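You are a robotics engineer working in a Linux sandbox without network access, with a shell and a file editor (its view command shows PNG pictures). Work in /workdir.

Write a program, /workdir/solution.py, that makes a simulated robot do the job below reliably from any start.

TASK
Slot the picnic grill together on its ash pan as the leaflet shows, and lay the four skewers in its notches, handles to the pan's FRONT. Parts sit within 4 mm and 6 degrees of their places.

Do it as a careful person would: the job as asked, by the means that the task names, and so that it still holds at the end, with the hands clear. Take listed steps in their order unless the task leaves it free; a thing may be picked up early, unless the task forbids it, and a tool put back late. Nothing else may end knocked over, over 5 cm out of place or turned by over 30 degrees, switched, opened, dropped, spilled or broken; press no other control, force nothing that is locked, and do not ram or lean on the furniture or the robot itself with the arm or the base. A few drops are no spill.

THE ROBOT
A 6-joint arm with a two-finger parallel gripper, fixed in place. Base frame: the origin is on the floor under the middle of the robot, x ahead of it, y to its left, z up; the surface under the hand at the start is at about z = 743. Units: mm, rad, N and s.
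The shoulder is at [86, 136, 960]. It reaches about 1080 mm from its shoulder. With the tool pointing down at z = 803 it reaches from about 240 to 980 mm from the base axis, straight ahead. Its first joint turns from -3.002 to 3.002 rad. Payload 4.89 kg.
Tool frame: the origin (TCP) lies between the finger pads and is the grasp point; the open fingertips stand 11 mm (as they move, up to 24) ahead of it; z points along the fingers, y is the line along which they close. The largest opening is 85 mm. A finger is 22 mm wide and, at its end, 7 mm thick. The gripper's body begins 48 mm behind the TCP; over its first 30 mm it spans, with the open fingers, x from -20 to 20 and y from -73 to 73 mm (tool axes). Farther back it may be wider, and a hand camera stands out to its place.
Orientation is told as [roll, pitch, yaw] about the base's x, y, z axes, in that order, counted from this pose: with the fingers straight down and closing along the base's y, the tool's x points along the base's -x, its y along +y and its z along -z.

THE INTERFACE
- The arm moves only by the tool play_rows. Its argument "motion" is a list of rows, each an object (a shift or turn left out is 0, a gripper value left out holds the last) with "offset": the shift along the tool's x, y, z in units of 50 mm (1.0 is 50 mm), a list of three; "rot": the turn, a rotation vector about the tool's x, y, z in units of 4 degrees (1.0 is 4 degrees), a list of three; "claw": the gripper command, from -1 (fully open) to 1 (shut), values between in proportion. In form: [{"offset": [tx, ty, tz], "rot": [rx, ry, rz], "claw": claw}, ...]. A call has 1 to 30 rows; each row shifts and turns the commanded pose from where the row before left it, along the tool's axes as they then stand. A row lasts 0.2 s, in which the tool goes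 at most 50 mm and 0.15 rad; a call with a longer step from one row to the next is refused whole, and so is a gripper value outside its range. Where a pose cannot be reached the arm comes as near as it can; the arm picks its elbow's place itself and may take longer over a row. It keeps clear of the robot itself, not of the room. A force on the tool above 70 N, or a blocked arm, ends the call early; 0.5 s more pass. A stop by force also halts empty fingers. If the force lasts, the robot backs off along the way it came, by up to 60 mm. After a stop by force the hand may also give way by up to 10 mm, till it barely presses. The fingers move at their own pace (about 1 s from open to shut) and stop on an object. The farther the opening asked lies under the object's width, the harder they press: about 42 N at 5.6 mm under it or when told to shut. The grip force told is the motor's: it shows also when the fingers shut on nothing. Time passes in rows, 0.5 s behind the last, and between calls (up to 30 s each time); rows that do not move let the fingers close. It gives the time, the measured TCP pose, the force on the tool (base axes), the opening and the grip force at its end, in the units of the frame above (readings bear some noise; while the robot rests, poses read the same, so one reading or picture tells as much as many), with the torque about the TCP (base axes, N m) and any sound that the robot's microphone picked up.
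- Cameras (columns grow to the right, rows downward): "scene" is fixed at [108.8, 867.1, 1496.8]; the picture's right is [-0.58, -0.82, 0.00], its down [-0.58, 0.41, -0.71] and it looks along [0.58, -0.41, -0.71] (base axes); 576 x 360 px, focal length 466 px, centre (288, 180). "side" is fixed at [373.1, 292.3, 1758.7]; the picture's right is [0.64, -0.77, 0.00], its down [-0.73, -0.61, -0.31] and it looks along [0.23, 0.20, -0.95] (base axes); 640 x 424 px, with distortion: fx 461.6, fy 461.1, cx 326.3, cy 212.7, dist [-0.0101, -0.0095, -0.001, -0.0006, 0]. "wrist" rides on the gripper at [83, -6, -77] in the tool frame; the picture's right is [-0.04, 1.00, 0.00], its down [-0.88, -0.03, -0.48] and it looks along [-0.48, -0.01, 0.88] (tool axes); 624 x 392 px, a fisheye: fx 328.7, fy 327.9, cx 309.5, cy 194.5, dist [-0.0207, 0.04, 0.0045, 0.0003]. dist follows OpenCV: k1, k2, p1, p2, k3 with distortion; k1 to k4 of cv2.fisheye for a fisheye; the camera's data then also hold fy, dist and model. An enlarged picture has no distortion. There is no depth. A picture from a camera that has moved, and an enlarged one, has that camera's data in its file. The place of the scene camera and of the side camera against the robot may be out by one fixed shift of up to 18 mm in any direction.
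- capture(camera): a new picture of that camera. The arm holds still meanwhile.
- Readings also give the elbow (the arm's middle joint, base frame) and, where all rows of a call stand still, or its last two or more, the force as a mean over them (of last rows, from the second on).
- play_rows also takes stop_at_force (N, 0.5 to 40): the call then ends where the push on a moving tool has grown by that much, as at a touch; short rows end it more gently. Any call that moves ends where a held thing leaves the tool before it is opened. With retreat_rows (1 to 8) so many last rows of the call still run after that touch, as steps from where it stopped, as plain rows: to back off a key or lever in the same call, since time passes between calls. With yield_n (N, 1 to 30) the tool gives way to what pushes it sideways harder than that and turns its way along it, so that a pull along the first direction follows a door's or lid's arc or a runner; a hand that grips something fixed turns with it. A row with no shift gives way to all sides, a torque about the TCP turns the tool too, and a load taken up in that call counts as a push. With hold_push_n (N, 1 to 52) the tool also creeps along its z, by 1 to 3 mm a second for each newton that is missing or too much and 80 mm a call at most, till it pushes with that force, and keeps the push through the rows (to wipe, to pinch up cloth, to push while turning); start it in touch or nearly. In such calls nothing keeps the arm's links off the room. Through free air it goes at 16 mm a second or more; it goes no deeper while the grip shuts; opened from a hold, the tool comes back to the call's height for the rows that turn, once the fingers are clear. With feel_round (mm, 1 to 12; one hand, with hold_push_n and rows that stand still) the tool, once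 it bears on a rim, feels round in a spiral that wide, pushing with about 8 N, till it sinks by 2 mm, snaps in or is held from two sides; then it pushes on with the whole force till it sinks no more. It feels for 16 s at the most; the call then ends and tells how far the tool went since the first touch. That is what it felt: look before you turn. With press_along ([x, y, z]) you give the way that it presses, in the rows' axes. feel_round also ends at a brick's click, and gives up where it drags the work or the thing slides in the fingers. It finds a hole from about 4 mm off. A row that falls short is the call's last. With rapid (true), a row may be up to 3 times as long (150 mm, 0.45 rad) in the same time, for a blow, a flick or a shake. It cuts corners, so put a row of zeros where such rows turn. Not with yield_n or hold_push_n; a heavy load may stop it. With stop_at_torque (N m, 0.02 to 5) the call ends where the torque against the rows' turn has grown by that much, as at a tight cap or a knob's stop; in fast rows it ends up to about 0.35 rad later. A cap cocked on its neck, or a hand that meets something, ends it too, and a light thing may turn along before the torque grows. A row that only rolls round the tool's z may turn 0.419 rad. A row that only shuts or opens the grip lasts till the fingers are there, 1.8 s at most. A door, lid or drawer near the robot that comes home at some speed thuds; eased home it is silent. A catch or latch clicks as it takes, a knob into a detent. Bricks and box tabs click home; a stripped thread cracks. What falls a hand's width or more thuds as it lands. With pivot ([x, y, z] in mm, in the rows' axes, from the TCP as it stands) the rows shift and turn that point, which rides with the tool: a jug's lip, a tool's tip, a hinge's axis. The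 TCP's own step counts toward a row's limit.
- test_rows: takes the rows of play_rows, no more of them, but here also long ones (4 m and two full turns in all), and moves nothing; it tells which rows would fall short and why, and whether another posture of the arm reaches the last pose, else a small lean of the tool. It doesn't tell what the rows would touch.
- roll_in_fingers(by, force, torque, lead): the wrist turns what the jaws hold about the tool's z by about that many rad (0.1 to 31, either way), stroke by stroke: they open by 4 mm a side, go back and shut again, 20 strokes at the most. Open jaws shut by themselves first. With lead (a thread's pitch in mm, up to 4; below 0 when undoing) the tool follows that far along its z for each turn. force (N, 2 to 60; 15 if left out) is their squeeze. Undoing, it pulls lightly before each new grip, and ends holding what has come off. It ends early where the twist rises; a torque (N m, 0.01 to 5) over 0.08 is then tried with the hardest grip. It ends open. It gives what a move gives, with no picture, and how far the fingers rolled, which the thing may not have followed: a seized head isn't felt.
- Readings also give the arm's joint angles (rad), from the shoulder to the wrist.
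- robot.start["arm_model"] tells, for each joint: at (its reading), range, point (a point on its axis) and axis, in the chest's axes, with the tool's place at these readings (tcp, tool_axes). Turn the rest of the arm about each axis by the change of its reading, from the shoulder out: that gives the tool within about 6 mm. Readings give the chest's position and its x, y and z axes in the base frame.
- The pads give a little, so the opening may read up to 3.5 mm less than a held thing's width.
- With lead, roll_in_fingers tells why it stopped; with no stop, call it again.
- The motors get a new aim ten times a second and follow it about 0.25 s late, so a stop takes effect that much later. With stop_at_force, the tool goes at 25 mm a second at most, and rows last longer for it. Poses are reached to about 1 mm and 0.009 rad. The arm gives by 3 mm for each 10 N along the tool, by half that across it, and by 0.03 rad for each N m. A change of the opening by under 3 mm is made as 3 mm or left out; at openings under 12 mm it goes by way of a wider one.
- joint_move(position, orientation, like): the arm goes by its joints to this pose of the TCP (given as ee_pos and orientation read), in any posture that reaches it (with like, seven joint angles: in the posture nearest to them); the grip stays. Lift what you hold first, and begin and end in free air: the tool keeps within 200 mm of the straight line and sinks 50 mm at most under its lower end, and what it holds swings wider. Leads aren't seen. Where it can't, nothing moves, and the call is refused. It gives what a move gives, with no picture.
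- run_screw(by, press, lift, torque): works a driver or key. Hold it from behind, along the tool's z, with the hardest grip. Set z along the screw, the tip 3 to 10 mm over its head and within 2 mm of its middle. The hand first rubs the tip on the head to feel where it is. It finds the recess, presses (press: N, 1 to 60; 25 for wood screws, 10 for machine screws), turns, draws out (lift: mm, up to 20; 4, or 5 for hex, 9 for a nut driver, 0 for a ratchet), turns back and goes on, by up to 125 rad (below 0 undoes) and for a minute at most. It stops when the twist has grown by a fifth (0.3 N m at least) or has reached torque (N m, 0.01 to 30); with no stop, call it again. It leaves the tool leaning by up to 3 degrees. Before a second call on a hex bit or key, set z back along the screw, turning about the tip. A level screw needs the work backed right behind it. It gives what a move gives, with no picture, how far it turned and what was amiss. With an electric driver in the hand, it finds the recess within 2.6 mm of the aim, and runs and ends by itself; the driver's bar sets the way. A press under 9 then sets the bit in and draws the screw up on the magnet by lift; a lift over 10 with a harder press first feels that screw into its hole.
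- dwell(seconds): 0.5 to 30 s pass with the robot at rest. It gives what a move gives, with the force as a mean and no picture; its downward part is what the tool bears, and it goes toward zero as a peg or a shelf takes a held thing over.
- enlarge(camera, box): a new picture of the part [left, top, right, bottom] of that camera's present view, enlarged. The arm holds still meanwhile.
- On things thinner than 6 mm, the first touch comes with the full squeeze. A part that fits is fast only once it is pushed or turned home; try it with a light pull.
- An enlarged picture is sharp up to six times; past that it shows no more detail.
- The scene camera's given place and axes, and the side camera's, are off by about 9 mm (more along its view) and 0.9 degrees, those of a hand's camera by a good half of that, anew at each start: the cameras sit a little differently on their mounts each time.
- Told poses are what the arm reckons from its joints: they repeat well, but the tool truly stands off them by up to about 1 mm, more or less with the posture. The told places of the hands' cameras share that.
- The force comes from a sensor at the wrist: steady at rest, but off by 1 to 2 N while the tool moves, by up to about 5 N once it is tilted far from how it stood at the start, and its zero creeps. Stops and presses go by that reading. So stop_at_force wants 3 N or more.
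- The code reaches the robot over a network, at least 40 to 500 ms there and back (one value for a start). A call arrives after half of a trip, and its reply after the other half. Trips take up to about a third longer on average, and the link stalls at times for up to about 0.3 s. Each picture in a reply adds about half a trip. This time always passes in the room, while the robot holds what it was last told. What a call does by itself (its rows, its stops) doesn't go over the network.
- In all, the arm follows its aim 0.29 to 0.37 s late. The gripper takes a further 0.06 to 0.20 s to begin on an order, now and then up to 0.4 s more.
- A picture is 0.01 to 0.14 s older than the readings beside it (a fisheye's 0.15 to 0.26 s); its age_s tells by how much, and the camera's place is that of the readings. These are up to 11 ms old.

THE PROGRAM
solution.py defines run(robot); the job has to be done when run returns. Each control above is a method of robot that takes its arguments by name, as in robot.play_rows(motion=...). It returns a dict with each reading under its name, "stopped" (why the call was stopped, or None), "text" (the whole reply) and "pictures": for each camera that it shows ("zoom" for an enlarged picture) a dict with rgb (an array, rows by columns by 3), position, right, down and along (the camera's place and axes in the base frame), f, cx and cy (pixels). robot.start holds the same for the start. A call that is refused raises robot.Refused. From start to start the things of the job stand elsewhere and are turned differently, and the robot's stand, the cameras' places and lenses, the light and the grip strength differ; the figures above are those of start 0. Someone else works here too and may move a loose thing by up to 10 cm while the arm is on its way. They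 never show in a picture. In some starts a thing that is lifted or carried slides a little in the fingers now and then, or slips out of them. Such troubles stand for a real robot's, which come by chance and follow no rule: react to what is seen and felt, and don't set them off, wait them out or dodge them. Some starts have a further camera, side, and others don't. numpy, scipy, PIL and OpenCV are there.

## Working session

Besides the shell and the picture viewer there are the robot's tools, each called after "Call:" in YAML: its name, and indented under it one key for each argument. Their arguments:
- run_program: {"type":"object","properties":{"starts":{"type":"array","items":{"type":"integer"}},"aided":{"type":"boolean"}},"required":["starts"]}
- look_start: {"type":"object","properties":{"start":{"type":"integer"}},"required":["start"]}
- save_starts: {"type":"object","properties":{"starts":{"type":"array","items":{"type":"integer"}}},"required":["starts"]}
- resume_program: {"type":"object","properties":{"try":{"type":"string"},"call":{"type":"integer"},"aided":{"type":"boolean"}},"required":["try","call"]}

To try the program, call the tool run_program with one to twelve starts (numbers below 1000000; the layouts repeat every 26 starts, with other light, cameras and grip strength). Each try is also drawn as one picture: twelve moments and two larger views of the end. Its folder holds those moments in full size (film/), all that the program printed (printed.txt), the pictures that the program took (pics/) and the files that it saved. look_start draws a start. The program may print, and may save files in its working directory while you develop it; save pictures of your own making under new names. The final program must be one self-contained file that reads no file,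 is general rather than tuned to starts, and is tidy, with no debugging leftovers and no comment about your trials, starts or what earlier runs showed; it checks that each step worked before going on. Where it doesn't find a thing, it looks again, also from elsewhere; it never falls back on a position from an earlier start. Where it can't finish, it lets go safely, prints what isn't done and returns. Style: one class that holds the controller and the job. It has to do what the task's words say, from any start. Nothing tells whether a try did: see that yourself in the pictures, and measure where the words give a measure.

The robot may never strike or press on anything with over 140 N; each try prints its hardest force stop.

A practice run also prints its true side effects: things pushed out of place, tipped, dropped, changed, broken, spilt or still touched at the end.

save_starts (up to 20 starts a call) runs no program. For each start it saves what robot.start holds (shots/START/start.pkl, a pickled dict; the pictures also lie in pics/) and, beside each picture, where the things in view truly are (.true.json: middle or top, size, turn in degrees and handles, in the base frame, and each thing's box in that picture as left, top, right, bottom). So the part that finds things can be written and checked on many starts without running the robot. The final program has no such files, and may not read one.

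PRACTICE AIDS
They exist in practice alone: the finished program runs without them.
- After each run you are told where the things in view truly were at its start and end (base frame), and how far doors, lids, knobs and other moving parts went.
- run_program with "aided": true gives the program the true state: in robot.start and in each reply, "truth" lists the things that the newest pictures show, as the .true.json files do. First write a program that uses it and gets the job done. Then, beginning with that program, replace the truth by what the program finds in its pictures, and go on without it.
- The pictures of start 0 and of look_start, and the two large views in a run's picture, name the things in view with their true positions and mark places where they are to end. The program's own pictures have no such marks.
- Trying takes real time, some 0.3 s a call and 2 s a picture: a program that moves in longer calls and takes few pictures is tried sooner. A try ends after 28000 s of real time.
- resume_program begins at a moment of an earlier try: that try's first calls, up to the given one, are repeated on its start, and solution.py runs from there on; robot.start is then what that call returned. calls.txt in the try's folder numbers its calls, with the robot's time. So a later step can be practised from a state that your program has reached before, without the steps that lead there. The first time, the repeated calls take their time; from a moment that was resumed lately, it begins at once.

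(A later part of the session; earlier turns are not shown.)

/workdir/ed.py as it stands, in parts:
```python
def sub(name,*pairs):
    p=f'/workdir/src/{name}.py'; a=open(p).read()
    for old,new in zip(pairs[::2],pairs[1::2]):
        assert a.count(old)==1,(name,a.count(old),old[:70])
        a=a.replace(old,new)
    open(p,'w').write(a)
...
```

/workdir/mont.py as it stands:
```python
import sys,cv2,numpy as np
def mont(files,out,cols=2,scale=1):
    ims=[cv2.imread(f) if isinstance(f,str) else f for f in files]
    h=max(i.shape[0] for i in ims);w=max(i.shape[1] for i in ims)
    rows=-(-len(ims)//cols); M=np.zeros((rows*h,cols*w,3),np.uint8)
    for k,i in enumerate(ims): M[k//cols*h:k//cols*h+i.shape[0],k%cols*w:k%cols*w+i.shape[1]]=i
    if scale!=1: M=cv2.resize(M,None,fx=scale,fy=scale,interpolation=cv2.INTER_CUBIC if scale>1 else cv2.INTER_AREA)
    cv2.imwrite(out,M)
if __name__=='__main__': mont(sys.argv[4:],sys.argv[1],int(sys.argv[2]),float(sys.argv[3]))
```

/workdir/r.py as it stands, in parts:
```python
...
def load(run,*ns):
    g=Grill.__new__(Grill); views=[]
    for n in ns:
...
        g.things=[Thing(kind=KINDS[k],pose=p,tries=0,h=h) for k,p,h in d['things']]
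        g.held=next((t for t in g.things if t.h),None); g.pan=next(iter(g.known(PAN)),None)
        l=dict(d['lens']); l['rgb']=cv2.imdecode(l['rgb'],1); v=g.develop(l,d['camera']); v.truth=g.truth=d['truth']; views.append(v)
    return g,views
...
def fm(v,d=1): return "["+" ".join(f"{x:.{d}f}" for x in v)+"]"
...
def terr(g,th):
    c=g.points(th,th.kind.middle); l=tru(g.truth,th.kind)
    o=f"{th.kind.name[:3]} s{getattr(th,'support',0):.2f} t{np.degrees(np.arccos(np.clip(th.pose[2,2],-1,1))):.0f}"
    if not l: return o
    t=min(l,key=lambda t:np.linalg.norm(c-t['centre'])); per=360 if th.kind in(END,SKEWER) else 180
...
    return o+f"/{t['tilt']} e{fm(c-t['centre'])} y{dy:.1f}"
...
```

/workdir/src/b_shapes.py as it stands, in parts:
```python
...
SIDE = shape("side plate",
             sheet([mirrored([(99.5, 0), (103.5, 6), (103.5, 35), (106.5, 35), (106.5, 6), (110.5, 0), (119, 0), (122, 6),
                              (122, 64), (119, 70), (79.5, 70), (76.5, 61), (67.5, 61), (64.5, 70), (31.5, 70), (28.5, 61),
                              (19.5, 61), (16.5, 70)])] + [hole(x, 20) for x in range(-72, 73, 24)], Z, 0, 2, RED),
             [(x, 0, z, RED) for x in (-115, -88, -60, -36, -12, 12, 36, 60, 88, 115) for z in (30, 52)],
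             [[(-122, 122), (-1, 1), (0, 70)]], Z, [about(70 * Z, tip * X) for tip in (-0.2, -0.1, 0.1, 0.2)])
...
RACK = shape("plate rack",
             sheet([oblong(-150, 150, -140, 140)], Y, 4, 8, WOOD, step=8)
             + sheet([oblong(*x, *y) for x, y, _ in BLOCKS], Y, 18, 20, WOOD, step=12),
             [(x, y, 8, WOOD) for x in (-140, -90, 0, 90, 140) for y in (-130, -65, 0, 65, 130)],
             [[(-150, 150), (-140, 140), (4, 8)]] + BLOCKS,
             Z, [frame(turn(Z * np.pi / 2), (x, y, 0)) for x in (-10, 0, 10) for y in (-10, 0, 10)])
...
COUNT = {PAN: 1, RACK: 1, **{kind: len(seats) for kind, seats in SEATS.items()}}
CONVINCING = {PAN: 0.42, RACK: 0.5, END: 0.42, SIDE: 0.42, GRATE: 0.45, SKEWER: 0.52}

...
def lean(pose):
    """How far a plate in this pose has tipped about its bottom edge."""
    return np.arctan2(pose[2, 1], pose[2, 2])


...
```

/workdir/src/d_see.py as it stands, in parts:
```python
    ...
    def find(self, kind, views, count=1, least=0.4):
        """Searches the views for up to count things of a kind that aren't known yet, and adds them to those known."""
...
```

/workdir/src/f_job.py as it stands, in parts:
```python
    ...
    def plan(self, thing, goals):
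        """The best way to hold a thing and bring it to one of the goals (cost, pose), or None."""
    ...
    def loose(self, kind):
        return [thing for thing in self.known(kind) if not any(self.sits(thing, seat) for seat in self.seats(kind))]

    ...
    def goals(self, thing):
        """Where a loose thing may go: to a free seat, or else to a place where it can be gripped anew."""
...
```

```bash
cd /workdir && cat src/e_look.py
```

```text
    # ------------------------------------------------------------------ looking round

    def shoot(self, points, camera="wrist"):
        """A view of these points, enlarged."""
        lens = self.lenses[camera]
        size = np.array(lens["rgb"].shape[1::-1])
        told = self.tool @ self.mount if camera == "wrist" else camera_frame(lens)
        uv = pixels(lens, at(inv(told @ self.camera_error[camera]), points))
        low = np.clip(uv.min(0) - 15, 0, size - 80)
        high = np.clip(uv.max(0) + 15, low + 80, size)
        reply = self.robot.enlarge(camera=camera, box=[int(v) for v in (*low, *high)])
        return self.develop(reply["pictures"]["zoom"], camera)

    def stand(self, eye, target, floor):
        """A tool pose that puts the hand's camera at the eye, or as near as may be, looking at the target."""
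        sight, bulk, roll = unit(self.mount[:3, :3] @ [0, -0.1, 1]), self.bulk(), self.posture(self.tool)[1]
        for _ in range(40):
            R = Rotation.align_vectors([unit(target - eye)], [sight])[0].as_matrix()
            options = []
            for axes in R @ turn(np.outer(np.radians(range(0, 360, 10)), sight)):
                pose, slant = frame(axes, eye - axes @ self.mount[:3, 3]), np.arccos(-axes[2, 2])
                pose[2, 3] += max(0, self.table + floor - at(pose, bulk)[:, 2].min())
                if slant < 0.9 and self.spare(pose) > 15:
                    options.append((3 * slant ** 2 + 0.3 * abs(self.posture(pose)[1] - roll), pose))
            if options:
                return min(options, key=lambda option: option[0])[1]
            eye = eye + 20 * unit(self.shoulder + 520 * unit((target - self.shoulder) * FLAT + 100 * Y) + 200 * Z - eye)
        raise RuntimeError("there is no place to look from")

    def look(self, points, *offsets, floor=HEADROOM + 15):
        """Views of the points from the hand, with its camera at these offsets from their middle."""
        middle, views = (points.min(0) + points.max(0)) / 2, []
        for offset in offsets:
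            self.travel(self.stand(middle + offset, middle, floor))
            if not self.held:
                self.fingers(85)
            views.append(self.shoot(points))
        return views

    def region(self, spot, half):
        return corners([(spot[0] - half, spot[0] + half), (spot[1] - half, spot[1] + half), (self.table + 20, self.table + 50)])

    def colours_at(self, view, points):
        uv = pixels(view.lens, at(inv(self.eye(view)), points)).astype(np.float32)
        return cv2.remap(view.lens["rgb"], uv[None], None, cv2.INTER_LINEAR, borderMode=cv2.BORDER_REPLICATE)[0]

    def calibrate(self, spot):
        """Measures the hand camera's true place, the kit's scale and the table's height on the grate at this spot."""
        views = self.look(self.region(spot, 105), (-140, 0, 360), (0, 150, 170), (40, 0, 220), (-150, -30, 160), floor=70)
        grate, matches = None, []
        for view in views:
            self.things = []
            for found in self.find(GRATE, [view], 1, 0.4):
                grate = grate or found
                if found.pose[:3, 0] @ grate.pose[:3, 0] < 0:
                    found.pose = found.pose @ HALF_TURN
                self.fit(found, [view])
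                matches += [SimpleNamespace(**{**vars(match), "thing": grate}) for match in self.matches([found], [view], 1.2)]
        if len(matches) >= 3:
            self.things = [grate]
            moved = self.solve([grate], matches, FREE, "wrist", scatter=20)
            for reach in (3, 2, 1.5):
                moved = self.solve([grate], self.matches([grate], views, reach), FREE, "wrist", moved, 0.8)
            if self.fit(grate, views, ()) > 0.7 and abs(self.scale - 1) < 0.15:
                self.table = grate.pose[2, 3] - BOARD * self.scale
                self.right_end = grate.pose[1, 3] - 175
                self.tint["wrist"] = hue(self.colours_at(views[0], self.points(grate, GRATE.faces[:, :3])))
                return True
        self.things, self.scale, self.camera_error["wrist"] = [], 1.0, np.eye(4)
        return False

    def enlist(self, camera):
        """Measures a fixed camera's true place on the known things, so that it can watch what the hand holds."""
        groups = [self.known(PAN), self.known(GRATE), self.known(END) + self.known(SIDE)]
        pairs = [(thing, view) for group in groups if group
                 for view in [self.shoot(np.vstack([self.points(thing) for thing in group]), camera)] for thing in group]
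        told, best = pairs[0][1].told, np.eye(4)
        for blur, spread in ((12, 1.0), (8, 0.4), (5, 0.15), (3, 0.05)):
            errors = np.tile(np.eye(4), (3000, 1, 1))
            errors[1:, :3, :3] = turn(self.chance.normal(0, 0.012 * spread, (2999, 3)))
            errors[1:, :3, 3] = self.chance.normal(0, 14 * spread, (2999, 3))
            errors = errors @ best
            best = errors[sum(self.likeness(thing.kind, told @ errors @ inv(told) @ thing.pose, [view], blur)
                              for thing, view in pairs).argmax()]
        self.camera_error[camera], moved = inv(best), 0.0
        for reach in (5, 4, 3, 2, 2):
            matches = [match for thing, view in pairs for match in self.matches([thing], [view], reach)]
            moved = self.solve(self.things, matches, [1e-6] * 6, camera, moved)
        if sum(match.close.sum() for match in matches) > 0.35 * sum(len(match.seen) for match in matches) + 20:
            self.watchers.append(camera)

    def missing(self, kind):
        return COUNT[kind] - len(self.known(kind))

    def search(self, kinds, hint, patience=12):
        """Looks for the missing things of these kinds: at the hint first, then farther and farther from it."""
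        grid = corners([(480, 640, 800), range(-200, 901, 180), [self.table]])
        grid = grid[self.on_bench(grid) & (grid[:, 1] > self.right_end)]
        for spot in [hint, *sorted(grid, key=lambda spot: np.linalg.norm((spot - hint) * (2, 1, 0)))][:patience]:
            if not any(self.missing(kind) for kind in kinds):
                break
            views = self.look(self.region(spot, 140), *AROUND)
            for kind in kinds:
                self.find(kind, views, self.missing(kind), CONVINCING[kind])

    def survey(self):
        """Finds the things of the job."""
        for x in (660, 580, 740):
            views = [self.look(self.region((x, y), 280), (-140, 0, 480))[0] for y in (600, 300, 0)]
            grates = self.find(GRATE, views[1:], 1, 0.3)
            if grates and self.calibrate(grates[0].pose[:3, 3]):
                break
        else:
            raise RuntimeError("the grate wasn't found")
        spot = grate = self.things[0].pose[:3, 3]
        for kinds in ([PAN], [SIDE, END]):
            spot = spot + 330 * Y
            for rough in self.find(kinds[0], views, 1, 0.25):
                self.things.remove(rough)
                spot = rough.pose[:3, 3] + (END in kinds) * 70 * Y
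            self.search(kinds, spot, 4 if self.pan else 12)
            if not self.known(PAN):
                raise RuntimeError("the ash pan wasn't found")
            self.pan = self.known(PAN)[0]
        self.last_seen = dict.fromkeys((RACK, END, SIDE), spot)
        self.search([SKEWER], grate + 150 * unit(self.pan.pose[:3, 3] - grate), 3)
        self.find_bare()
        self.find_front()
        self.travel(self.home)
        for camera in sorted(self.lenses.keys() - {"wrist"}):
            self.enlist(camera)

    def away(self, grate):
        """The level direction across the grate that leads away from the pan."""
        return unit(grate.pose[:3, 1] * FLAT) * np.sign(grate.pose[:3, 1] @ (grate.pose - self.pan.pose)[:3, 3])

    def find_bare(self):
        """Notes the places beside the board where there is bare table for a skewer to be laid on."""
        grate, = self.known(GRATE)
        away = self.away(grate)
        beside = frame(np.stack([np.cross(Z, away), -away, Z], 1), (grate.pose[:3, 3] + 128 * away) * FLAT + self.table * Z)
        view, = self.look(at(beside, corners([(-140, 140), (-40, 40), [0]])), (-30, 150, 330))
        for place in (shifted(beside, -18 * away), shifted(beside, 18 * away)):
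            colours = self.colours_at(view, at(place, corners([range(-140, 140, 2), range(-20, 20, 2), [0]])))
            patches = np.log(1 + colours.reshape(28, 5, 4, 5, 3).mean((1, 3)))
            if max(abs(np.diff(patches, axis=axis)).max() for axis in (0, 1)) < 0.15:
                self.bare.append(shifted(place, 12 * Z))

    def find_front(self):
        """Turns the pan's frame so that its x points away from the lettered wall."""
        if self.pan.pose[0, 0] < 0:
            self.pan.pose = self.pan.pose @ HALF_TURN
        wall = self.points(self.pan, corners([[-89.5], np.linspace(-54, 54, 216), np.linspace(4.5, 9, 4)]))
        for offset in ((-170, 0, 190), (-200, 60, 170), (-140, -60, 200)):
            view, = self.look(wall, self.pan.pose[:3, :3] @ offset, floor=80)
            light = self.colours_at(view, wall).mean(1).reshape(3, -1, 4)
            left, middle, right = abs(np.diff(light, axis=1)).mean((1, 2))
            if middle > left + right:
                return
        self.pan.pose = self.pan.pose @ HALF_TURN

    def confirm(self, thing, views):
        """Fits a known thing to new views. One that they don't show is forgotten."""
        before = thing.pose
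        self.fit(thing, views, (12, 8, 5))
        self.best_fit(thing, [before, thing.pose], views)
        if self.settle(thing, views) > CONVINCING[thing.kind] - 0.1 and self.apart(thing):
            return True
        thing.pose = before
        self.forget(thing)
        return False

    def forget(self, thing):
        self.things.remove(thing)
        self.last_seen[thing.kind] = self.points(thing, thing.kind.middle)
        self.fallen |= {thing.kind} & SEATS.keys()

    def locate(self, thing):
        """Looks closely at a thing from two places where little hides it. Tells whether it is still there."""
        across = unit(np.cross(Z, thing.pose[:3, 0]))
        edges, middle = self.points(thing, thing.kind.edges[:, :3]), self.points(thing, thing.kind.middle)
        others = [other for other in self.things if other is not thing]
        offsets = {side: 255 * Z - 40 * X + side * across for side in (-220, -140, -80, 80, 140, 220)}
        merit = {side: 1 - self.covered(edges, middle + offset, others).mean() - abs(offset[1] + 30) / 1500 - abs(side) / 3000
                 for side, offset in offsets.items()}
        sides = max(((a, b) for a in offsets for b in offsets if b - a > 130), key=lambda pair: merit[pair[0]] + merit[pair[1]])
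        there = self.confirm(thing, self.look(self.points(thing), *(offsets[side] for side in sides)))
        if not there or np.linalg.norm(self.points(thing, thing.kind.middle) - middle) > 4:
            for other in self.loose(thing.kind):
                if other is not thing:
                    self.forget(other)
            self.search([thing.kind], middle, 1)
        return there

    def review_rack(self):
        """Looks at where the rack is and how the plates on it stand now."""
        views = self.look(self.region(self.last_seen[RACK], 175), *AROUND)
        self.things = [thing for thing in self.things if thing.kind is not RACK]
        for rack in self.find(RACK, views, 1, CONVINCING[RACK]):
            self.last_seen[RACK] = rack.pose[:3, 3]
        for kind in (SIDE, END):
            for plate in self.loose(kind):
                if np.linalg.norm((plate.pose[:3, 3] - self.last_seen[RACK]) * FLAT) < 150 and not self.confirm(plate, views):
                    self.find(kind, views, 1, CONVINCING[kind])

    def over_pan(self, point):
        return (abs(at(inv(self.pan.pose), point)[:2]) < self.scale * np.array([90, 125])).all()

    def on_pan(self):
        return [thing for thing in self.things
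                if thing not in (self.pan, self.held) and self.over_pan(self.points(thing, thing.kind.middle))]

    def grill_stands(self):
        """Whether the hand's camera shows the grill where it was last seen, as far as it shows it at all."""
        matches = self.matches([self.pan] + self.on_pan(), [self.shoot(self.points(self.pan))], 2.5)
        return sum(len(match.found) - 0.5 * len(match.seen) for match in matches) > -5

    def inspect(self, kind):
        """Looks at the grill: where the pan is now, and the things of this kind that are on it."""
        before, on_pan = self.pan.pose, self.on_pan()
        grill = self.points(self.pan, corners([(-140, 100), (-135, 135), (0, 110)]))
        views = self.look(grill, (-170, -200, 290), (0, 0, 330))
        if not self.confirm(self.pan, views):
            self.search([PAN], before[:3, 3])
            if not self.known(PAN):
                raise RuntimeError("the ash pan can't be seen any more")
            self.pan = self.known(PAN)[0]
            self.pan.pose = min((self.pan.pose @ twin for twin in PAN.twins), key=lambda pose: angle(pose, before))
        for thing in on_pan:
            thing.pose = self.pan.pose @ inv(before) @ thing.pose
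        for thing in on_pan:
            if thing.kind is kind:
                self.confirm(thing, views)

    def showing(self, thing):
        """Tool poses near the present one in which a fixed camera has a good sight of the held thing; the best first."""
        options, middle, bulk = [], self.points(thing, thing.kind.middle), self.bulk()
        for camera, yaw, slant in product(self.watchers, (0, -0.5, 0.5, -1, 1), (0, -0.25, 0.25, -0.5, 0.5)):
            pose = about(middle, Z * yaw) @ about(middle, thing.pose[:3, 0] * slant) @ self.tool
            if yaw or slant:
                pose[2, 3] += max(0, self.table + HEADROOM - at(pose, bulk)[:, 2].min())
            ray = unit(self.lenses[camera]["position"] - middle)
            facing = abs(ray @ pose[:3, 1])
            wrist = at(pose, -self.hand_length * Z)
            arm = np.vstack([np.linspace(at(pose, -150 * Z), wrist, 4), np.linspace(wrist, self.elbow, 8)]) - middle
            beside = np.linalg.norm(np.cross(arm, ray), axis=1).min()
            if self.spare(pose) > 15 and pose[0, 2] > -0.55:
                cost = abs(yaw) + abs(slant) + 8 * max(0, 0.45 - facing) + max(0, 130 - beside) / 40
                options.append((cost, camera, pose))
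        return [option[1:] for option in sorted(options, key=lambda option: option[0])]

    def check_grip(self):
        """Measures how the held thing sits in the fingers now."""
        thing = self.held
        for camera, pose in self.showing(thing)[:9:3]:
            if angle(pose, self.tool) > 0.05 and not self.travel(pose):
                return
            views = [self.shoot(self.points(thing), camera)]
            if thing.kind in (GRATE, SKEWER):
                views.append(self.shoot(self.points(thing)))
            expected = self.points(thing)
            poses = [self.tool @ frame(turn(Y * swing), -drop * self.tool[2, :3] * (X + Z)) @ inv(self.grip)
                     for swing, drop in product((0, -0.12, 0.12, -0.3, 0.3, -0.55, 0.55), (0, 9, 18))]
            if self.best_fit(thing, poses, views, (8, 5, 3, 2), [0.003, 0.15, 0.003, 10, 0.3, 10]) > 0.35:
                if np.linalg.norm(self.points(thing) - expected, axis=1).max() > 2.5:
                    slide = inv(self.tool) @ thing.pose @ self.grip
                    self.grip = self.grip @ inv(frame(turn(twist(slide) * Y), slide[:3, 3] * (X + Z)))
                return
```

```bash
cd /workdir && cat src/f_job.py src/z_debug.py x_drop.py mk.py t14.py ed.py sm.py fin.py
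```

```text
    # ------------------------------------------------------------------ choosing a grip

    def skewer_grips(self, thing):
        """Grips on the handle or the blade, with the fingertips more or less far under it."""
        spots = ((-85, 14, 27, 0), (-85, 14, 19, 0.3), (-105, 14, 23, 3), (-20, 8, 15, 2.5), (-45, 8, 15, 3), (15, 8, 15, 3))
        for spot, tilt, roll, under in product(spots, STEPS[1::2] * 0.15, STEPS * 0.16, (15, 11, 5.5, 3)):
            x, width, opening = self.scale * np.array(spot[:3])
            R = turn(X * roll) @ turn(Y * tilt) @ DOWN
            up = abs(thing.pose[2, :3] @ R)
            depth = min(11, (under - up[:2] @ (11, 7 + width / 2)) / up[2])
            bite = min(11, depth * np.cos(tilt) + 11 * abs(np.sin(tilt)))
            cost = tilt ** 2 + (3 if width > 10 else 50) * roll ** 2 + (11 - bite) ** 2 * width ** 2 / 6000 + 6 * (1 - up[2])
            if bite > 1.5:
                yield spot[3] + cost, thing.pose, frame(R, x * X - (24 - depth) * R[:, 2]), width, opening

    def tab_grips(self, thing, foot, width):
        """Grips on the grate's tab or an end plate's ledge, which stands along the z of the foot's frame."""
        for tilt in STEPS * 0.15:
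            R = turn(Y * tilt) @ DOWN
            yield 3 * tilt ** 2, thing.pose, foot @ frame(R, (3 + abs(R[2]) @ (11, 0, 24)) * Z), width, 24

    def face_grips(self, thing):
        """Grips over a plate's top edge. The closing fingers set a standing plate straight and raise a fallen one."""
        top, now = self.scale * thing.kind.corners[:, 2].max(), lean(thing.pose)
        for to in STEPS[3:8] * 0.045 if abs(now) < 0.17 else now - np.sign(now) * np.arange(6) * 0.1:
            pose, opening = thing.pose @ frame(turn(X * (to - now))), max(22, 16 + 2 * top * np.sin(abs(to - now)))
            extra = (to - now) ** 2 * 5 + (abs(now) < 0.17) * (400 * min(to ** 2, (to - now) ** 2) + 30 * to ** 2)
            for x, depth, tilt in product(STEPS * 10, (28, 20, 13, 7), STEPS * 0.18):
                cost = extra + (x / 22) ** 2 + tilt ** 2 + (28 - depth) * (0.05 + 0.1 * abs(to - now))
                if opening < 91:
                    yield cost, pose, frame(turn(Y * tilt) @ DOWN, (x, 0, top - depth)), 2 * self.scale, min(opening, 85)

    def edge_grips(self, thing):
        """Grips across a lying plate, from its top edge to the edge opposite."""
        section = self.scale * corners([[0], *thing.kind.boxes[0, 1:]])
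        for roll, tilt, x, bite in product(STEPS * 0.08, STEPS[1::2] * 0.12, STEPS[2:9] * 6, (2.5, 8)):
            R = turn(-X * (lean(thing.pose) + roll)) @ turn(Y * tilt) @ DOWN
            _, across, along = (section @ R).T
            width = np.ptp(across)
            tcp = R @ (0, across.mean(), along.max() + bite - 11 * abs(np.tan(tilt)) - fingertips(width))
            if abs(R[1, 1]) < 0.5 and width < 84:
                cost = 3 * roll ** 2 + 15 * tilt ** 2 + (x / 12) ** 2 + 3 * R[1, 1] ** 2 + 1 / bite + 6 / (85 - width)
                yield cost, thing.pose, frame(R, tcp + x * X), width, min(width + 10, 85)

    def grips(self, thing):
        """The ways to hold a thing, each with its cost, the thing's pose once held, and the tool's pose in the thing's frame."""
        s = self.scale
        if thing.kind is SKEWER:
            ways = [*self.skewer_grips(thing)]
        elif thing.kind is GRATE:
            ways = [*self.tab_grips(thing, frame(p=2 * s * Z), 4 * s)]
        else:
            ways = [*self.face_grips(thing), *self.edge_grips(thing)]
        if thing.kind is END:
            ways += self.tab_grips(thing, frame(turn(X * np.pi / 2), (0, -s, 54 * s)), 2 * s)
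        return [SimpleNamespace(cost=cost, pose=pose, grip=grip @ spin, width=width, opening=opening)
                for cost, pose, grip, width, opening in sorted(ways, key=lambda way: way[0]) for spin in (np.eye(4), HALF_TURN)]

    def room(self, tool, opening, cloud):
        """How far the open hand stays from these points at a tool pose and on its way there from above."""
        poses = [tool, tool @ frame(p=-25 * Z)] + [shifted(tool @ BACK, rise * Z) for rise in (0, 35, 70, 105)]
        points = np.vstack([at(inv(pose), cloud) for pose in poses])
        points = points[(abs(points - (35, 0, -130)) < (95, 90, 165)).all(1)]
        return (gaps(points, gripper_boxes(opening)) + np.clip(points[:, 2] / 12, -5, 0)).min(initial=99)

    def way_out(self, thing, way):
        """The direction in which a thing is lifted from its place."""
        if thing.kind is SKEWER:
            return -(way.pose @ way.grip)[:3, 2]
        return way.pose[:3, 2] if way.pose[2, 2] > 0.9 else unit(Z - (way.pose @ way.grip)[:3, 2])

    def plan(self, thing, goals):
        """The best way to hold a thing and bring it to one of the goals (cost, pose), or None."""
        others = [other for other in self.things if other is not thing]
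        cloud = np.vstack([self.points(other, other.kind.cloud) for other in others])
        near, *beside = (cloud[(self.gap(cloud, Thing(kind=thing.kind, pose=pose)) < 200) & (cloud[:, 2] > pose[2, 3] - 40)]
                         for pose in [thing.pose] + [goal for _, goal in goals])
        own, edges = self.points(thing, thing.kind.cloud), self.points(thing, thing.kind.edges[:, :3])
        floor = self.table + (BOARD * self.scale + 2 if own[:, 2].min() > self.table + 6 else 1)
        raised = near[near[:, 2] > min(own[:, 2].min(), floor) + 3]
        best = SimpleNamespace(cost=25.0, goal=None)
        for way in self.grips(thing):
            if way.cost + min([cost for cost, _ in goals], default=99) >= best.cost - 0.1:
                break
            tool, out, by_edges = way.pose @ way.grip, self.way_out(thing, way), way.width > 30
            if not handy(tool) or min(at(tool, outline(w))[:, 2].min() for w in (way.width, way.opening)) < floor - 8 * by_edges:
                continue
            way.cost += 6 / max(self.spare(tool, shifted(tool, 30 * out)) - 1.5, 1e-3)
            way.cost += sum(2 * (np.linalg.norm((tool - bad)[:3, 3]) < 14) for bad in self.bad_grips)
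            ends = [(cost + 12 / max(self.spare(end, shifted(end, RISE[thing.kind] * Z)), 1e-3) + 0.05 * abs(self.posture(end)[1]),
                     goal, around) for (cost, goal), around in zip(goals, beside) if handy(end := goal @ way.grip)]
            least = min([end[0] for end in ends], default=99)
            if way.cost + least < best.cost:
                way.cost += cramp(self.room(tool, way.opening, raised if by_edges else near))
            if way.cost + least >= best.cost or not by_edges and self.room(tool, way.opening, own) < 1:
                continue
            way.cost += 3 * (thing.kind is SKEWER and self.covered(edges + 3 * out, 1e6 * out, others).any())
            for cost, goal, around in ends:
                if way.cost + cost < best.cost:
                    cost += way.cost + cramp(self.room(goal @ way.grip, release(way), around))
                    if cost < best.cost:
                        best = SimpleNamespace(**{**vars(way), "cost": cost, "goal": goal, "thing": thing})
        return None if best.goal is None else best

    def effort(self, thing, goals):
        plan = self.plan(thing, goals)
        return plan.cost if plan else 99

    # ------------------------------------------------------------------ handling

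    def take(self, plan):
        """Closes the fingers on a thing. Tells whether they hold it."""
        tool = plan.pose @ plan.grip
        self.fingers(plan.opening)
        if not self.travel(tool @ BACK):
            return False
        self.aim = self.tool
        self.feel(tool)
        off = (inv(tool) @ self.tool)[:3, 3]
        if np.linalg.norm(off) < 9:
            self.line(self.tool)
            self.unladen += self.strain()
            self.fingers(0)
            if 0.5 * plan.width < self.width < plan.width + 2.5:
                self.held, self.grip = plan.thing, plan.grip @ frame(p=off * (X + Z))
                return True
        self.let_go(plan.opening)
        return False

    def let_go(self, opening):
        self.held = None
        self.fingers(opening)
        self.line(self.aim @ BACK, step=10)

    def lift(self, plan):
        """Lifts the held thing clear of its place, freeing it where it is caught. Tells whether it came."""
        first, out, heavy = self.aim, self.way_out(plan.thing, plan), 6.4 * self.scale ** 2
        for _ in range(14 if plan.thing.kind is GRATE else 6):
            if plan.thing.kind in (END, SIDE) and plan.pose[2, 2] > 0.9:
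                self.give_way(at(plan.pose, 12 * Z))
            top = shifted(self.aim, out * (35 - out @ (self.aim - first)[:3, 3]))
            came = self.line(top, step=1.5, stop_at_force=float(np.clip(heavy + 0.5 + self.strain()[0, 2], 3, 30)))
            if not self.held or came and -self.strain()[0, 2] < heavy:
                return bool(self.held)
            if plan.thing.kind is GRATE and not self.over_pan(plan.pose[:3, 3]):
                away = self.away(plan.thing)
                self.ease_out(shifted(first, away * min(18, away @ (self.tool - first)[:3, 3])), away)
        self.feel(shifted(self.aim, out * (out @ (first - self.aim)[:3, 3])), 15)
        return False

    def give_way(self, foot):
        """Lets the held plate turn and shift till it no longer binds in the slot at its foot."""
        for _ in range(5):
            force, moment = self.strain()
            across = self.tool[:3, 1]
            moment += np.cross(self.tool[:3, 3] - foot, force)
            moment -= across * (across @ moment)
            if np.linalg.norm(moment) < 0.09 and abs(across @ force) < 1.5:
                break
            self.line(shifted(about(foot, np.clip(0.05 * moment, -0.015, 0.015)) @ self.aim, 0.1 * across * (across @ force)))

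    def ease_out(self, rest, away):
        """Draws a grate that is caught under the skewer rails slowly away, bearing on it so that the board stays."""
        self.line(rest, step=2)
        self.line(shifted(rest, -18 * Z), step=2)
        for seconds in (0.5, 0.5, 0.5, 0.5, 30, 30, 30, 30, 30):
            lack = np.clip(0.3 * (self.strain(seconds)[0] - 42 * Z + 18 * away), -5, 5)
            if away @ (self.tool - rest)[:3, 3] > 9 or not self.line(shifted(self.aim, away * (away @ lack) + Z * lack), step=1):
                break
        self.line(shifted(rest, away * (away @ (self.tool - rest)[:3, 3])), step=2)

    def bring(self, plan):
        """Carries the held thing to just above its goal, minding where the grill is and how the thing sits in the fingers."""
        rise = RISE[plan.thing.kind] * Z
        if not self.travel(shifted(plan.goal, rise + 20 * Z) @ self.grip):
            return False
        if self.over_pan(plan.goal[:3, 3]):
            if not self.grill_stands():
                before = self.pan.pose
                self.inspect(None)
                plan.goal = self.pan.pose @ inv(before) @ plan.goal
            if self.held:
                self.check_grip()
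        above, self.aim = shifted(plan.goal, rise) @ self.grip, self.tool
        near = angle(above, self.tool) < 0.2 and np.linalg.norm((above - self.tool)[:2, 3]) < 25
        if not (self.held and (self.feel(above) if near else self.travel(above))):
            return False
        self.aim = self.tool
        return self.line(above)

    def put(self, plan):
        """Lowers the held thing onto its goal, with a circling if it catches. Tells whether it got down."""
        depth = RISE[plan.thing.kind] + (0 if plan.thing.kind is SKEWER else 5)
        for circling in (0, 1.5, 2.5, 1.5, 2.5):
            if self.held and self.bring(plan):
                above = self.aim
                self.play([shifted(above, turn(Z * down) @ X * min(circling, max(0, depth - down - 7) / 4) - down * Z)
                           for down in [*range(0, depth, 1 if circling else 5), depth, depth]], stop_at_force=8)
                if self.held and (self.tool - plan.goal @ self.grip)[2, 3] < (7 if self.over_pan(plan.goal[:3, 3]) else 25):
                    return True
                self.feel(above, 15)
        return False

    def move(self, plan):
        """Brings a thing to its goal; one that won't go in is put back."""
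        taken = self.take(plan)
        if not (taken and self.lift(plan)):
            self.bad_grips.append(plan.pose @ plan.grip)
        elif not self.put(plan) and self.held:
            self.travel(shifted(plan.pose, 35 * self.way_out(plan.thing, plan)) @ self.grip)
            self.feel(plan.pose @ self.grip)
        if taken:
            if not self.held:
                self.forget(plan.thing)
            self.let_go(release(plan))

    def make_room(self):
        """Lays aside the skewers that the finished grill would leave hard to take."""
        for skewer in sorted(self.known(SKEWER), key=lambda skewer: np.linalg.norm((skewer.pose - self.pan.pose)[:3, 3]))[:2]:
            for _ in range(4):
                present, goals = self.things, [(0, seat) for seat in self.seats(SKEWER)]
                now = self.effort(skewer, goals)
                self.things = present + [Thing(kind=kind, pose=seat) for kind in (END, SIDE) for seat in self.seats(kind)]
                later, self.things = self.effort(skewer, goals), present
                if later < now + 1.2 or skewer not in self.things or not self.locate(skewer):
                    break
                plan = self.plan(skewer, self.open_goals(skewer, self.bare, self.known(SKEWER)))
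                if plan:
                    self.move(plan)

    def draw_rack(self, far):
        """Draws the rack a little nearer by a plate that stands in it, for a plate that is out of reach."""
        for plate in self.known(END):
            toward = plate.pose[:3, 1] * FLAT * np.sign(plate.pose[:3, 1] @ (self.shoulder - plate.pose[:3, 3]))
            if plate is not far and np.linalg.norm((plate.pose - far.pose)[:3, 3]) < 100 and self.drawn < 35:
                plan = self.plan(plate, [(0, shifted(plate.pose, 15 * toward))])
                if plan and self.take(plan):
                    self.line(shifted(self.aim, 15 * toward), step=1, stop_at_force=25)
                    self.drawn += 15
                    self.let_go(plan.opening)

    # ------------------------------------------------------------------ the job

    def seats(self, kind):
        return [self.pan.pose @ frame(seat[:3, :3], self.scale * seat[:3, 3]) for seat in SEATS[kind]]

    def sits(self, thing, seat):
        return any(np.linalg.norm((thing.pose - seat)[:3, 3] * (1, 1, 0.7)) < 3.2 and angle(thing.pose @ twin, seat) < 0.09
                   for twin in thing.kind.twins)

    def free_seats(self, kind):
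        return [seat for seat in self.seats(kind) if not any(self.sits(thing, seat) for thing in self.known(kind))]

    def loose(self, kind):
        return [thing for thing in self.known(kind) if not any(self.sits(thing, seat) for seat in self.seats(kind))]

    def open_goals(self, thing, places, others, cost=0):
        """The places that none of the others lies across, as goals for a thing; the first are the cheapest."""
        clouds = [self.points(other, other.kind.cloud) for other in others if other is not thing]
        return [(cost + rank / len(places), place @ twin) for rank, place in enumerate(places)
                if all(self.gap(cloud, Thing(kind=thing.kind, pose=place)).min() > 8 for cloud in clouds)
                for twin in thing.kind.twins if twin[2, 2] > 0]

    def props(self, kind):
        """Where a plate can be laid across the rack's front blocks so that it tips back, top edge up."""
        places = []
        for rack in self.known(RACK):
            pose = max((rack.pose @ twin for twin in RACK.twins), key=lambda pose: pose[0, 0])
            places += [pose @ frame(p=self.scale * np.array((-49, y, 35))) @ frame(turn(Y * (tip - np.pi / 2)) @ turn(Z * face))
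                       @ frame(p=-self.scale * (75 if kind is END else 42) * Z)
                       for tip in (0.25, 0) for y in (0, 65, -65) for face in (-np.pi / 2, np.pi / 2)]
        return places

    def goals(self, thing):
        """Where a loose thing may go: to a free seat, or else to a place where it can be gripped anew."""
        goals = self.open_goals(thing, self.free_seats(thing.kind), self.known(thing.kind))
        if thing.kind is END:
            goals += [(8, goal @ HALF_TURN) for _, goal in goals]
        if thing.kind in (END, SIDE):
            goals += self.open_goals(thing, self.props(thing.kind), self.known(END) + self.known(SIDE), 4)
        elif thing.kind is SKEWER:
            goals += self.open_goals(thing, self.bare, self.known(SKEWER), 8)
        return goals

    def fetch(self, kind):
        """Makes one attempt at bringing a loose thing of this kind to a free seat."""
        if self.missing(kind):
            self.search([kind], self.last_seen.get(kind, self.pan.pose[:3, 3]), 3 if self.loose(kind) else 12)
        standing = [thing for thing in self.loose(kind) if thing.pose[2, 2] > 0.95]
        if kind in (END, SIDE) and standing != self.loose(kind):
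            self.review_rack()
        if not self.loose(kind):
            return
        if kind is END and standing and max(plate.tries for plate in standing) < 4:
            thing = max(standing, key=lambda plate: np.linalg.norm(plate.pose[:3, 3] - self.shoulder))
        else:
            thing = min(self.loose(kind), key=lambda thing: self.effort(thing, self.goals(thing)) + thing.tries)
        thing.tries += 1
        if thing in self.things and self.locate(thing):
            plan, failures = self.plan(thing, self.goals(thing)), len(self.bad_grips)
            if plan:
                self.move(plan)
            if kind is END and thing in standing and (not plan or plan.cost > 4 and len(self.bad_grips) > failures):
                self.draw_rack(thing)

    def job(self):
        steps = list(SEATS)
        try:
            self.survey()
            self.make_room()
            for kind in SEATS:
                for _ in range(COUNT[kind] + 8):
                    if self.free_seats(kind):
                        self.fetch(kind)
                        self.inspect(kind)
                if self.free_seats(kind):
                    raise RuntimeError(f"{len(self.free_seats(kind))} {kind.name}(s) couldn't be seated")
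                steps.remove(kind)
            print("The grill is built and the four skewers lie in its notches.")
        except (RuntimeError, self.robot.Refused) as trouble:
            if self.held:
                self.feel(shifted(self.tool, (self.table - self.points(self.held)[:, 2].min()) * Z))
                self.let_go(30)
            print(f"Not done: {', '.join(kind.name for kind in steps)}; {trouble}.")


def run(robot):
    Grill(robot).job()


# ---- practice only
import pickle, time, traceback
LOG = open("log.txt", "w", buffering=1)
STATE = Thing(t=0, n=0, calls=0, truth=[], depth=0, quiet=0, reply={})
def log(*a):
    print(f"{STATE.t:.0f}#{STATE.calls}", *a, file=LOG)
def fm(v, d=1):
    return "[" + " ".join(f"{x:.{d}f}" for x in v) + "]"
def terr(g, th):
    c = g.points(th, th.kind.middle)
    l = [t for t in STATE.truth if {'skewer': 'flat skewer'}.get(th.kind.name, th.kind.name) in t['name']]
    o = f"{th.kind.name[:3]} s{getattr(th, 'support', 0):.2f} t{np.degrees(np.arccos(np.clip(th.pose[2, 2], -1, 1))):.0f}"
    if not l: return o + " @" + fm(c, 0)
    t = min(l, key=lambda t: np.linalg.norm(c - t['centre'])); per = 360 if th.kind in (END, SKEWER) else 180
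    dy = (np.degrees(np.arctan2(th.pose[1, 0], th.pose[0, 0])) - t['yaw'] - (90 if th.kind in (PAN, SKEWER, RACK) else 0) + per / 2) % per - per / 2
    return o + f"/{t['tilt']} e{fm(c - t['centre'])} y{dy:.1f}"
def wrap(name, after=None, quiet=False):
    f = getattr(Grill, name)
    def w(g, *a, **k):
        t0 = time.process_time(); r = f(g, *a, **k); dt = time.process_time() - t0
        try: m = after(g, r, *a)
        except Exception as e: m = "dbgerr " + repr(e)
        if m is not None: log(name, m, f"cpu{dt:.0f}" if dt > 8 else "")
        return r
    setattr(Grill, name, w)
def dump(g, view, points, camera="wrist"):
    STATE.n += 1
    lens = dict(view.lens); lens["rgb"] = cv2.imencode(".png", lens["rgb"])[1]
    st = {k: v for k, v in vars(g).items() if k not in ("robot", "lenses", "things", "pan", "held", "last_seen", "chance", "fallen")}
    pickle.dump(dict(lens=lens, camera=camera, state=st, truth=STATE.truth, call=STATE.calls,
                     lenses={c: {k: v for k, v in l.items() if k != "rgb"} for c, l in g.lenses.items()},
                     things=[(t.kind.name, t.pose, t is g.held) for t in g.things]), open(f"v{STATE.n:03d}.pkl", "wb"))
def seat_err(g, th):
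    E = min((inv(s) @ th.pose @ tw for s in g.seats(th.kind) for tw in th.kind.twins), key=lambda E: np.linalg.norm(E[:3, 3]) + angle(E, np.eye(4)))
    return f"seat{fm(E[:3, 3])} a{np.degrees(angle(E, np.eye(4))):.1f}" if np.linalg.norm(E[:3, 3]) < 50 else ""
wrap("shoot", dump)
wrap("find", lambda g, r, kind, views, *a: f"v{STATE.n} {kind.name} " + "; ".join(terr(g, t) for t in r))
wrap("calibrate", lambda g, r, *a: f"{r} scale {g.scale:.3f} table {g.table:.1f} " + "; ".join(terr(g, t) for t in g.things)
     + str([(round(t['size'][0] / 270, 3), t['foot_top_z'][0]) for t in STATE.truth if 'ash' in t['name']]))
wrap("enlist", lambda g, r, c: f"v{STATE.n} {c} {c in g.watchers} {fm(g.camera_error[c][:3, 3])} {fm(np.degrees(twist(g.camera_error[c])))}")
wrap("find_front", lambda g, r: f"v{STATE.n} {fm(g.pan.pose[:3, 0], 2)} {fm(g.pan.pose[:3, 3])}")
wrap("confirm", lambda g, r, th, v: f"v{STATE.n} {r} {terr(g, th)} {seat_err(g, th) if th.kind is not PAN else ''}")
wrap("take", lambda g, r, p: f"{p.thing.kind.name} {r} cost {p.cost:.1f} G{fm(p.grip[:3, 3], 0)} z{fm(p.grip[:3, 2], 2)} to {lean(p.pose):.2f} open {p.opening:.0f} spare {g.spare(p.pose @ p.grip):.0f} "
     f"off{fm((inv(p.pose @ p.grip) @ g.tool)[:3, 3])} w{g.width} g{STATE.reply.get('gripper_force')} F{fm(g.force)}")
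wrap("lift", lambda g, r, p: None if r else f"{r} F{fm(g.force)}")
wrap("ease_out", lambda g, r, rest, away: fm((g.tool - rest)[:3, 3]) + fm(g.force))
wrap("grill_stands", lambda g, r: None if r else f"v{STATE.n} {r}")
wrap("find_bare", lambda g, r: str(len(g.bare)))
wrap("effort", lambda g, r, th, *a: f"{r:.1f}" if not g.on_pan() or g.missing(END) < 0 else None)
wrap("strain", lambda g, r, *a: fm(r[0]) + fm(r[1], 2) + fm(g.tool[:3, 3]) if g.held and g.held.kind is not SKEWER else None)
Grill.force = property(lambda g: g.wrench[0])
wrap("plan", lambda g, r, th, *a: None if r else f"NONE {terr(g, th)}")
wrap("check_grip", lambda g, r: f"v{STATE.n} " + (f"{terr(g, g.held)} G{fm(g.grip[:3, 3])} z{fm(g.grip[:3, 2], 2)}" if g.held else "lost"))
wrap("put", lambda g, r, p: f"{r} left{fm((g.tool - p.goal @ g.grip)[:3, 3])} F{fm(g.force)} held {bool(g.held)}")
wrap("travel", lambda g, r, goal, *a: None if r else f"STOP {fm((g.tool - goal)[:3, 3], 0)} F{fm(g.force)}")
wrap("feel", lambda g, r, goal, *a: None if r or np.linalg.norm((g.tool - goal)[:3, 3]) < 9 else f"STOP {fm((g.tool - goal)[:3, 3], 0)} F{fm(g.force)} M{STATE.reply.get('moment')}")
for name in ("draw_rack",):
    wrap(name, lambda g, r, *a: str(r))
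KNOWN = ('t', 'ee_pos', 'orientation', 'wrist_force', 'moment', 'width', 'gripper_force', 'joint angles', 'elbow', 'chest position', 'chest axes', 'mean force', "joints allow a turn about the tool's z of", 'stops so far')
def run(robot):
    class W:
        start, Refused = robot.start, robot.Refused
        def __getattr__(s, n):
            def call(**k):
                o = getattr(robot, n)(**k); STATE.calls += 1
                STATE.t = o.get('t', STATE.t)
                if o.get('truth') and n == 'enlarge': STATE.truth = o['truth']
                if n != 'enlarge':
                    STATE.reply = o
                    ex = [l[:110] for l in o['text'].split('\n') if l.split(':')[0] not in KNOWN and "row's line" not in l]
                    if ex: log('!!', ex, o['ee_pos'])
                return o
            return call
    g = Grill(W())
    try: g.job()
    except Exception: log(traceback.format_exc()); print(traceback.format_exc()[-600:])
    if robot.start.get('truth'):
        pickle.dump(STATE.truth, open("end.pkl", "wb"))
    import resource; log("END cpu", round(time.process_time()), "mem", resource.getrusage(0).ru_maxrss // 1000)

DROP = Thing(rng=None, done=[])
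_bring = Grill.bring
def bring(g, plan):
    if DROP.rng is None: DROP.rng = np.random.default_rng(int(abs(g.mount[:3, 3]).sum() * 1e4))
    r, kind = DROP.rng, plan.thing.kind
    if kind.name in DROPS and kind not in DROP.done and g.over_pan(plan.goal[:3, 3]) and r.random() < 1 / len(g.free_seats(kind)):
        DROP.done.append(kind)
        if r.random() < 0.5:
            pose = shifted(about(g.tool[:3, 3], Z * r.normal(0, 0.1)) @ g.tool, (r.normal(-3, 6), r.normal(-6, 8), r.uniform(40, 100)))
            g.feel(shifted(g.tool, Z * (pose - g.tool)[2, 3])); g.feel(pose)
        else:
            end = shifted(plan.goal, Z * (g.table + 165 - plan.goal[2, 3])) @ g.grip; t = min(1, r.uniform(0.2, 1.5))
            g.travel(g.between(g.tool, end, t, np.r_[(g.tool + t * (end - g.tool))[:2, 3] + r.normal(0, 6, 2), end[2, 3]]))
        log("DROP", kind.name, fm(g.tool[:3, 3]))
        g.held = None; g.fingers(plan.width + 12)
        return False
    return _bring(g, plan)
Grill.bring = bring
DROPS = ("end plate", "side plate")
import sys
s=''.join(open(f'src/{n}.py').read() for n in ('a_head','b_shapes','c_arm','d_see','e_look','f_job'))
import re
s=re.sub(r'\n{4,}','\n\n\n',s); s=re.sub(r'\n\n\n(    (def|#))',r'\n\n\1',s)
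open('clean.py','w').write(s)
if 'clean' not in sys.argv: s+=open('src/z_debug.py').read()
for a in sys.argv[1:]:
    if a.endswith('.py'): s+=open(a).read()
open('solution.py','w').write(s); compile(s,'solution.py','exec')
from r import *
for d in sorted(glob.glob('runs/01[67]_*')):
    g,v=load(d[5:],11,12,13); g2,_=load(d[5:],14); g.things=g2.things; g.truth=sum((x.truth for x in v),[]); t=time.time()
    print(d[9:],[terr(g,r) for r in g.find(RACK,v,1,0.3)],round(time.time()-t),end='; ')
g,v=load('017_start73',64,65); g.find(RACK,v,1,0.3); print([terr(g,t) for t in g.things if t.kind in(RACK,SIDE)])
th=g.loose(SIDE)[0]; t=time.time(); p=g.plan(th,g.goals(th)); print(time.time()-t,p.cost,fm(p.grip[:3,3]),lean(p.pose),p.opening,p.width,fm((p.pose@p.grip)[:3,2],2))
p=g.plan(th,[x for x in g.goals(th) if x[0]>=4]); print(time.time()-t,p.cost,fm(p.grip[:3,3]),lean(p.pose),p.opening,p.width,fm((p.pose@p.grip)[:3,2],2),p.goal.round(2))
def sub(name,*pairs):
    p=f'/workdir/src/{name}.py'; a=open(p).read()
    for old,new in zip(pairs[::2],pairs[1::2]):
        assert a.count(old)==1,(name,a.count(old),old[:70])
        a=a.replace(old,new)
    open(p,'w').write(a)
def method(name,meth,text):
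    import re
    p=f'/workdir/src/{name}.py'; a=open(p).read()
    m=re.search(rf'    def {meth}\(.*?(?=\n    def |\n    # ---|\n\ndef |\Z)',a,re.S); assert m,meth
    open(p,'w').write(a[:m.start()]+text.strip('\n')+('\n' if text else '')+a[m.end()+(0 if text else 1):])
# summary of a batch
import sys,glob,re,pickle,numpy as np
for d in sorted(glob.glob(f'runs/{sys.argv[1]}_*'),key=lambda d:int(d.split('start')[1])):
    L=open(d+'/log.txt').read().split('\n'); print('==',d[5:],'takes',sum(' take ' in l for l in L),L[-2]); n=0
    for l in L:
        es=[max(abs(np.array(m.split(),float))) for m in re.findall(r' e\[(.*?)\]',l)]
        late=' find v3 ' not in l and ' find v7 ' not in l and 'find v10 side' not in l
        if re.search(r'!!|STOP|False|NONE|Error|draw_rack|ease|dbgerr|cost (\d\d|[3-9])',l) or (late and es and max(es)>3) or re.search(r'find v\d+ [a-z ]+$',l):
            n+=1
            if n<=int(sys.argv[2] if len(sys.argv)>2 else 8): print('  ',l[:170].replace('; the commanded pose is now the measured one',''))
# true seat errors at the end of aided runs
import sys,glob,pickle,numpy as np,os
EXP={'end':[(0,y,64) for y in(98.5,-98.5)],'side':[(x,0,89) for x in(68,-68)],'grate':[(0,0,74)],'flat skewer':[(-22,y,116) for y in(72,24,-24,-72)]}
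def errs(T):
    pan=[t for t in T if 'ash' in t['name']][0]; s=pan['size'][0]/270; a=np.radians((pan['yaw']+90+90)%180-90)
    R=np.array([[np.cos(a),-np.sin(a),0],[np.sin(a),np.cos(a),0],[0,0,1]]); o=np.r_[pan['centre'][:2],pan['foot_top_z'][0]]; out=[]
    for k,v in EXP.items():
        for t in T:
            if k in t['name'] and 'rack' not in t['name']:
                p=(np.array(t['centre'])-o)@R; e=min((p-s*np.array(q) for q in v),key=np.linalg.norm); out.append((k[-3:],e))
    return out
if __name__=='__main__':
  for d in sorted(glob.glob(f'runs/{sys.argv[1]}_*'),key=lambda d:int(d.split('start')[1])):
    if os.path.exists(d+'/end.pkl'):
        try: o=errs(pickle.load(open(d+'/end.pkl','rb')))
        except IndexError: print(d[5:],'no pan'); continue
        print(d[5:],len(o),'max %.1f'%max([np.linalg.norm(e) for k,e in o]+[0]),' '.join(k+str(np.round(e,1).tolist()).replace(' ','') for k,e in o if np.linalg.norm(e)>2))
```

```bash
cd /workdir && cat r.py && python3 - <<'E'
from ed import *
sub('b_shapes','RACK: 0.5,','RACK: 0.3,')
E
python3 mk.py x_drop.py && cat > t15.py <<'E'
from r import *
g0,v0=load('017_start73',55,56,57)
g,v=load('017_start73',64,65); 
g0.things=g.things; t=time.time()
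g0.find(RACK,v0,1,0.3); print([terr(g0,t) for t in g0.things if t.kind in(RACK,SIDE)],time.time()-t)
th=g.loose(SIDE)[0]; t=time.time(); p=g.plan(th,g.goals(th)); print(time.time()-t,p.cost,fm(p.grip[:3,3]),lean(p.pose),p.opening,p.width,fm((p.pose@p.grip)[:3,2],2))
p=g.plan(th,[x for x in g.goals(th) if x[0]>=4]); print(time.time()-t,p.cost,fm(p.grip[:3,3]),lean(p.pose),p.opening,p.width,fm((p.pose@p.grip)[:3,2],2),p.goal.round(2))
E
python3 t15.py
```

```text
# offline restore of a logged view
import pickle,glob,sys,cv2,numpy as np,time
from mont import mont
exec(open('/workdir/clean.py').read())
KINDS={k.name:k for k in (PAN,END,SIDE,GRATE,SKEWER,RACK)}
def raw(run,n): return pickle.load(open(f'/workdir/runs/{run}/v{n:03d}.pkl','rb'))
def load(run,*ns):
    g=Grill.__new__(Grill); views=[]
    for n in ns:
        d=raw(run,n); vars(g).update(d['state']); g.lenses=d['lenses']; g.chance=np.random.default_rng(0); g.last_seen={}; g.fallen=set(); g.bad_grips=getattr(g,'bad_grips',[]); g.bare=getattr(g,'bare',[])
        g.things=[Thing(kind=KINDS[k],pose=p,tries=0,h=h) for k,p,h in d['things']]
        g.held=next((t for t in g.things if t.h),None); g.pan=next(iter(g.known(PAN)),None)
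        l=dict(d['lens']); l['rgb']=cv2.imdecode(l['rgb'],1); v=g.develop(l,d['camera']); v.truth=g.truth=d['truth']; views.append(v)
    return g,views
def bgr(v): return np.ascontiguousarray(v.lens['rgb'][...,::-1])
def fm(v,d=1): return "["+" ".join(f"{x:.{d}f}" for x in v)+"]"
def tru(truth,kind): return [t for t in truth if {'skewer':'flat skewer'}.get(kind.name,kind.name) in t['name']]
def terr(g,th):
    c=g.points(th,th.kind.middle); l=tru(g.truth,th.kind)
    o=f"{th.kind.name[:3]} s{getattr(th,'support',0):.2f} t{np.degrees(np.arccos(np.clip(th.pose[2,2],-1,1))):.0f}"
    if not l: return o
    t=min(l,key=lambda t:np.linalg.norm(c-t['centre'])); per=360 if th.kind in(END,SKEWER) else 180
    dy=(np.degrees(np.arctan2(th.pose[1,0],th.pose[0,0]))-t['yaw']-(90 if th.kind in(PAN,SKEWER,RACK) else 0)+per/2)%per-per/2
    return o+f"/{t['tilt']} e{fm(c-t['centre'])} y{dy:.1f}"
def draw(g,v,things=None):
    im=bgr(v).copy(); im[v.hidden>0]//=2; im[v.hidden>0,0]+=60
    for th in g.things if things is None else things:
        m=g.match(th,v,1.2)
        if not m: continue
        ok=set(m.found[m.close]); uv=pixels(v.lens,at(inv(g.eye(v)),g.points(th,th.kind.edges[m.seen,:3])))
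        for i,p in zip(m.seen,uv): cv2.circle(im,tuple((p*8).astype(int).tolist()),9,(0,255,0) if i in ok else (255,0,255),-1,cv2.LINE_AA,3)
    return im
if __name__=='__main__':
    ims=[]
    for n in sys.argv[2:]:
        g,(v,)=load(sys.argv[1],int(n)); ims.append(draw(g,v))
    mont(ims,'/workdir/pics/a.png',min(3,len(ims)),0.75 if len(ims)>2 else 1)
['sid s0.00 t0/0 e[44.9 -220.5 45.0] y83.7', 'sid s0.00 t63/63 e[0.5 0.0 0.7] y0.7', 'pla s0.35 t0/0 e[2.0 0.7 -1.5] y0.2'] 1.544588327407837
1.0225355625152588 1.5052325776395685 [0.0 0.0 42.7] 0.5955649124180311 83.77030422707922 2.0193901352494645 [0.32 -0.47 -0.83]
1.17071533203125 5.139683967703058 [0.0 -3.5 34.2] 1.0955649124180311 77.82202444343777 67.82202444343777 [-0.13 0.12 -0.98] [[-1.0000e-02  2.5000e-01 -9.7000e-01  7.8358e+02]
 [-1.0000e+00 -0.0000e+00  1.0000e-02  4.8086e+02]
 [ 0.0000e+00  9.7000e-01  2.5000e-01  7.5568e+02]
 [ 0.0000e+00  0.0000e+00  0.0000e+00  1.0000e+00]]
```

```bash
cd /workdir && python3 mk.py
```

```text
(no output)
```

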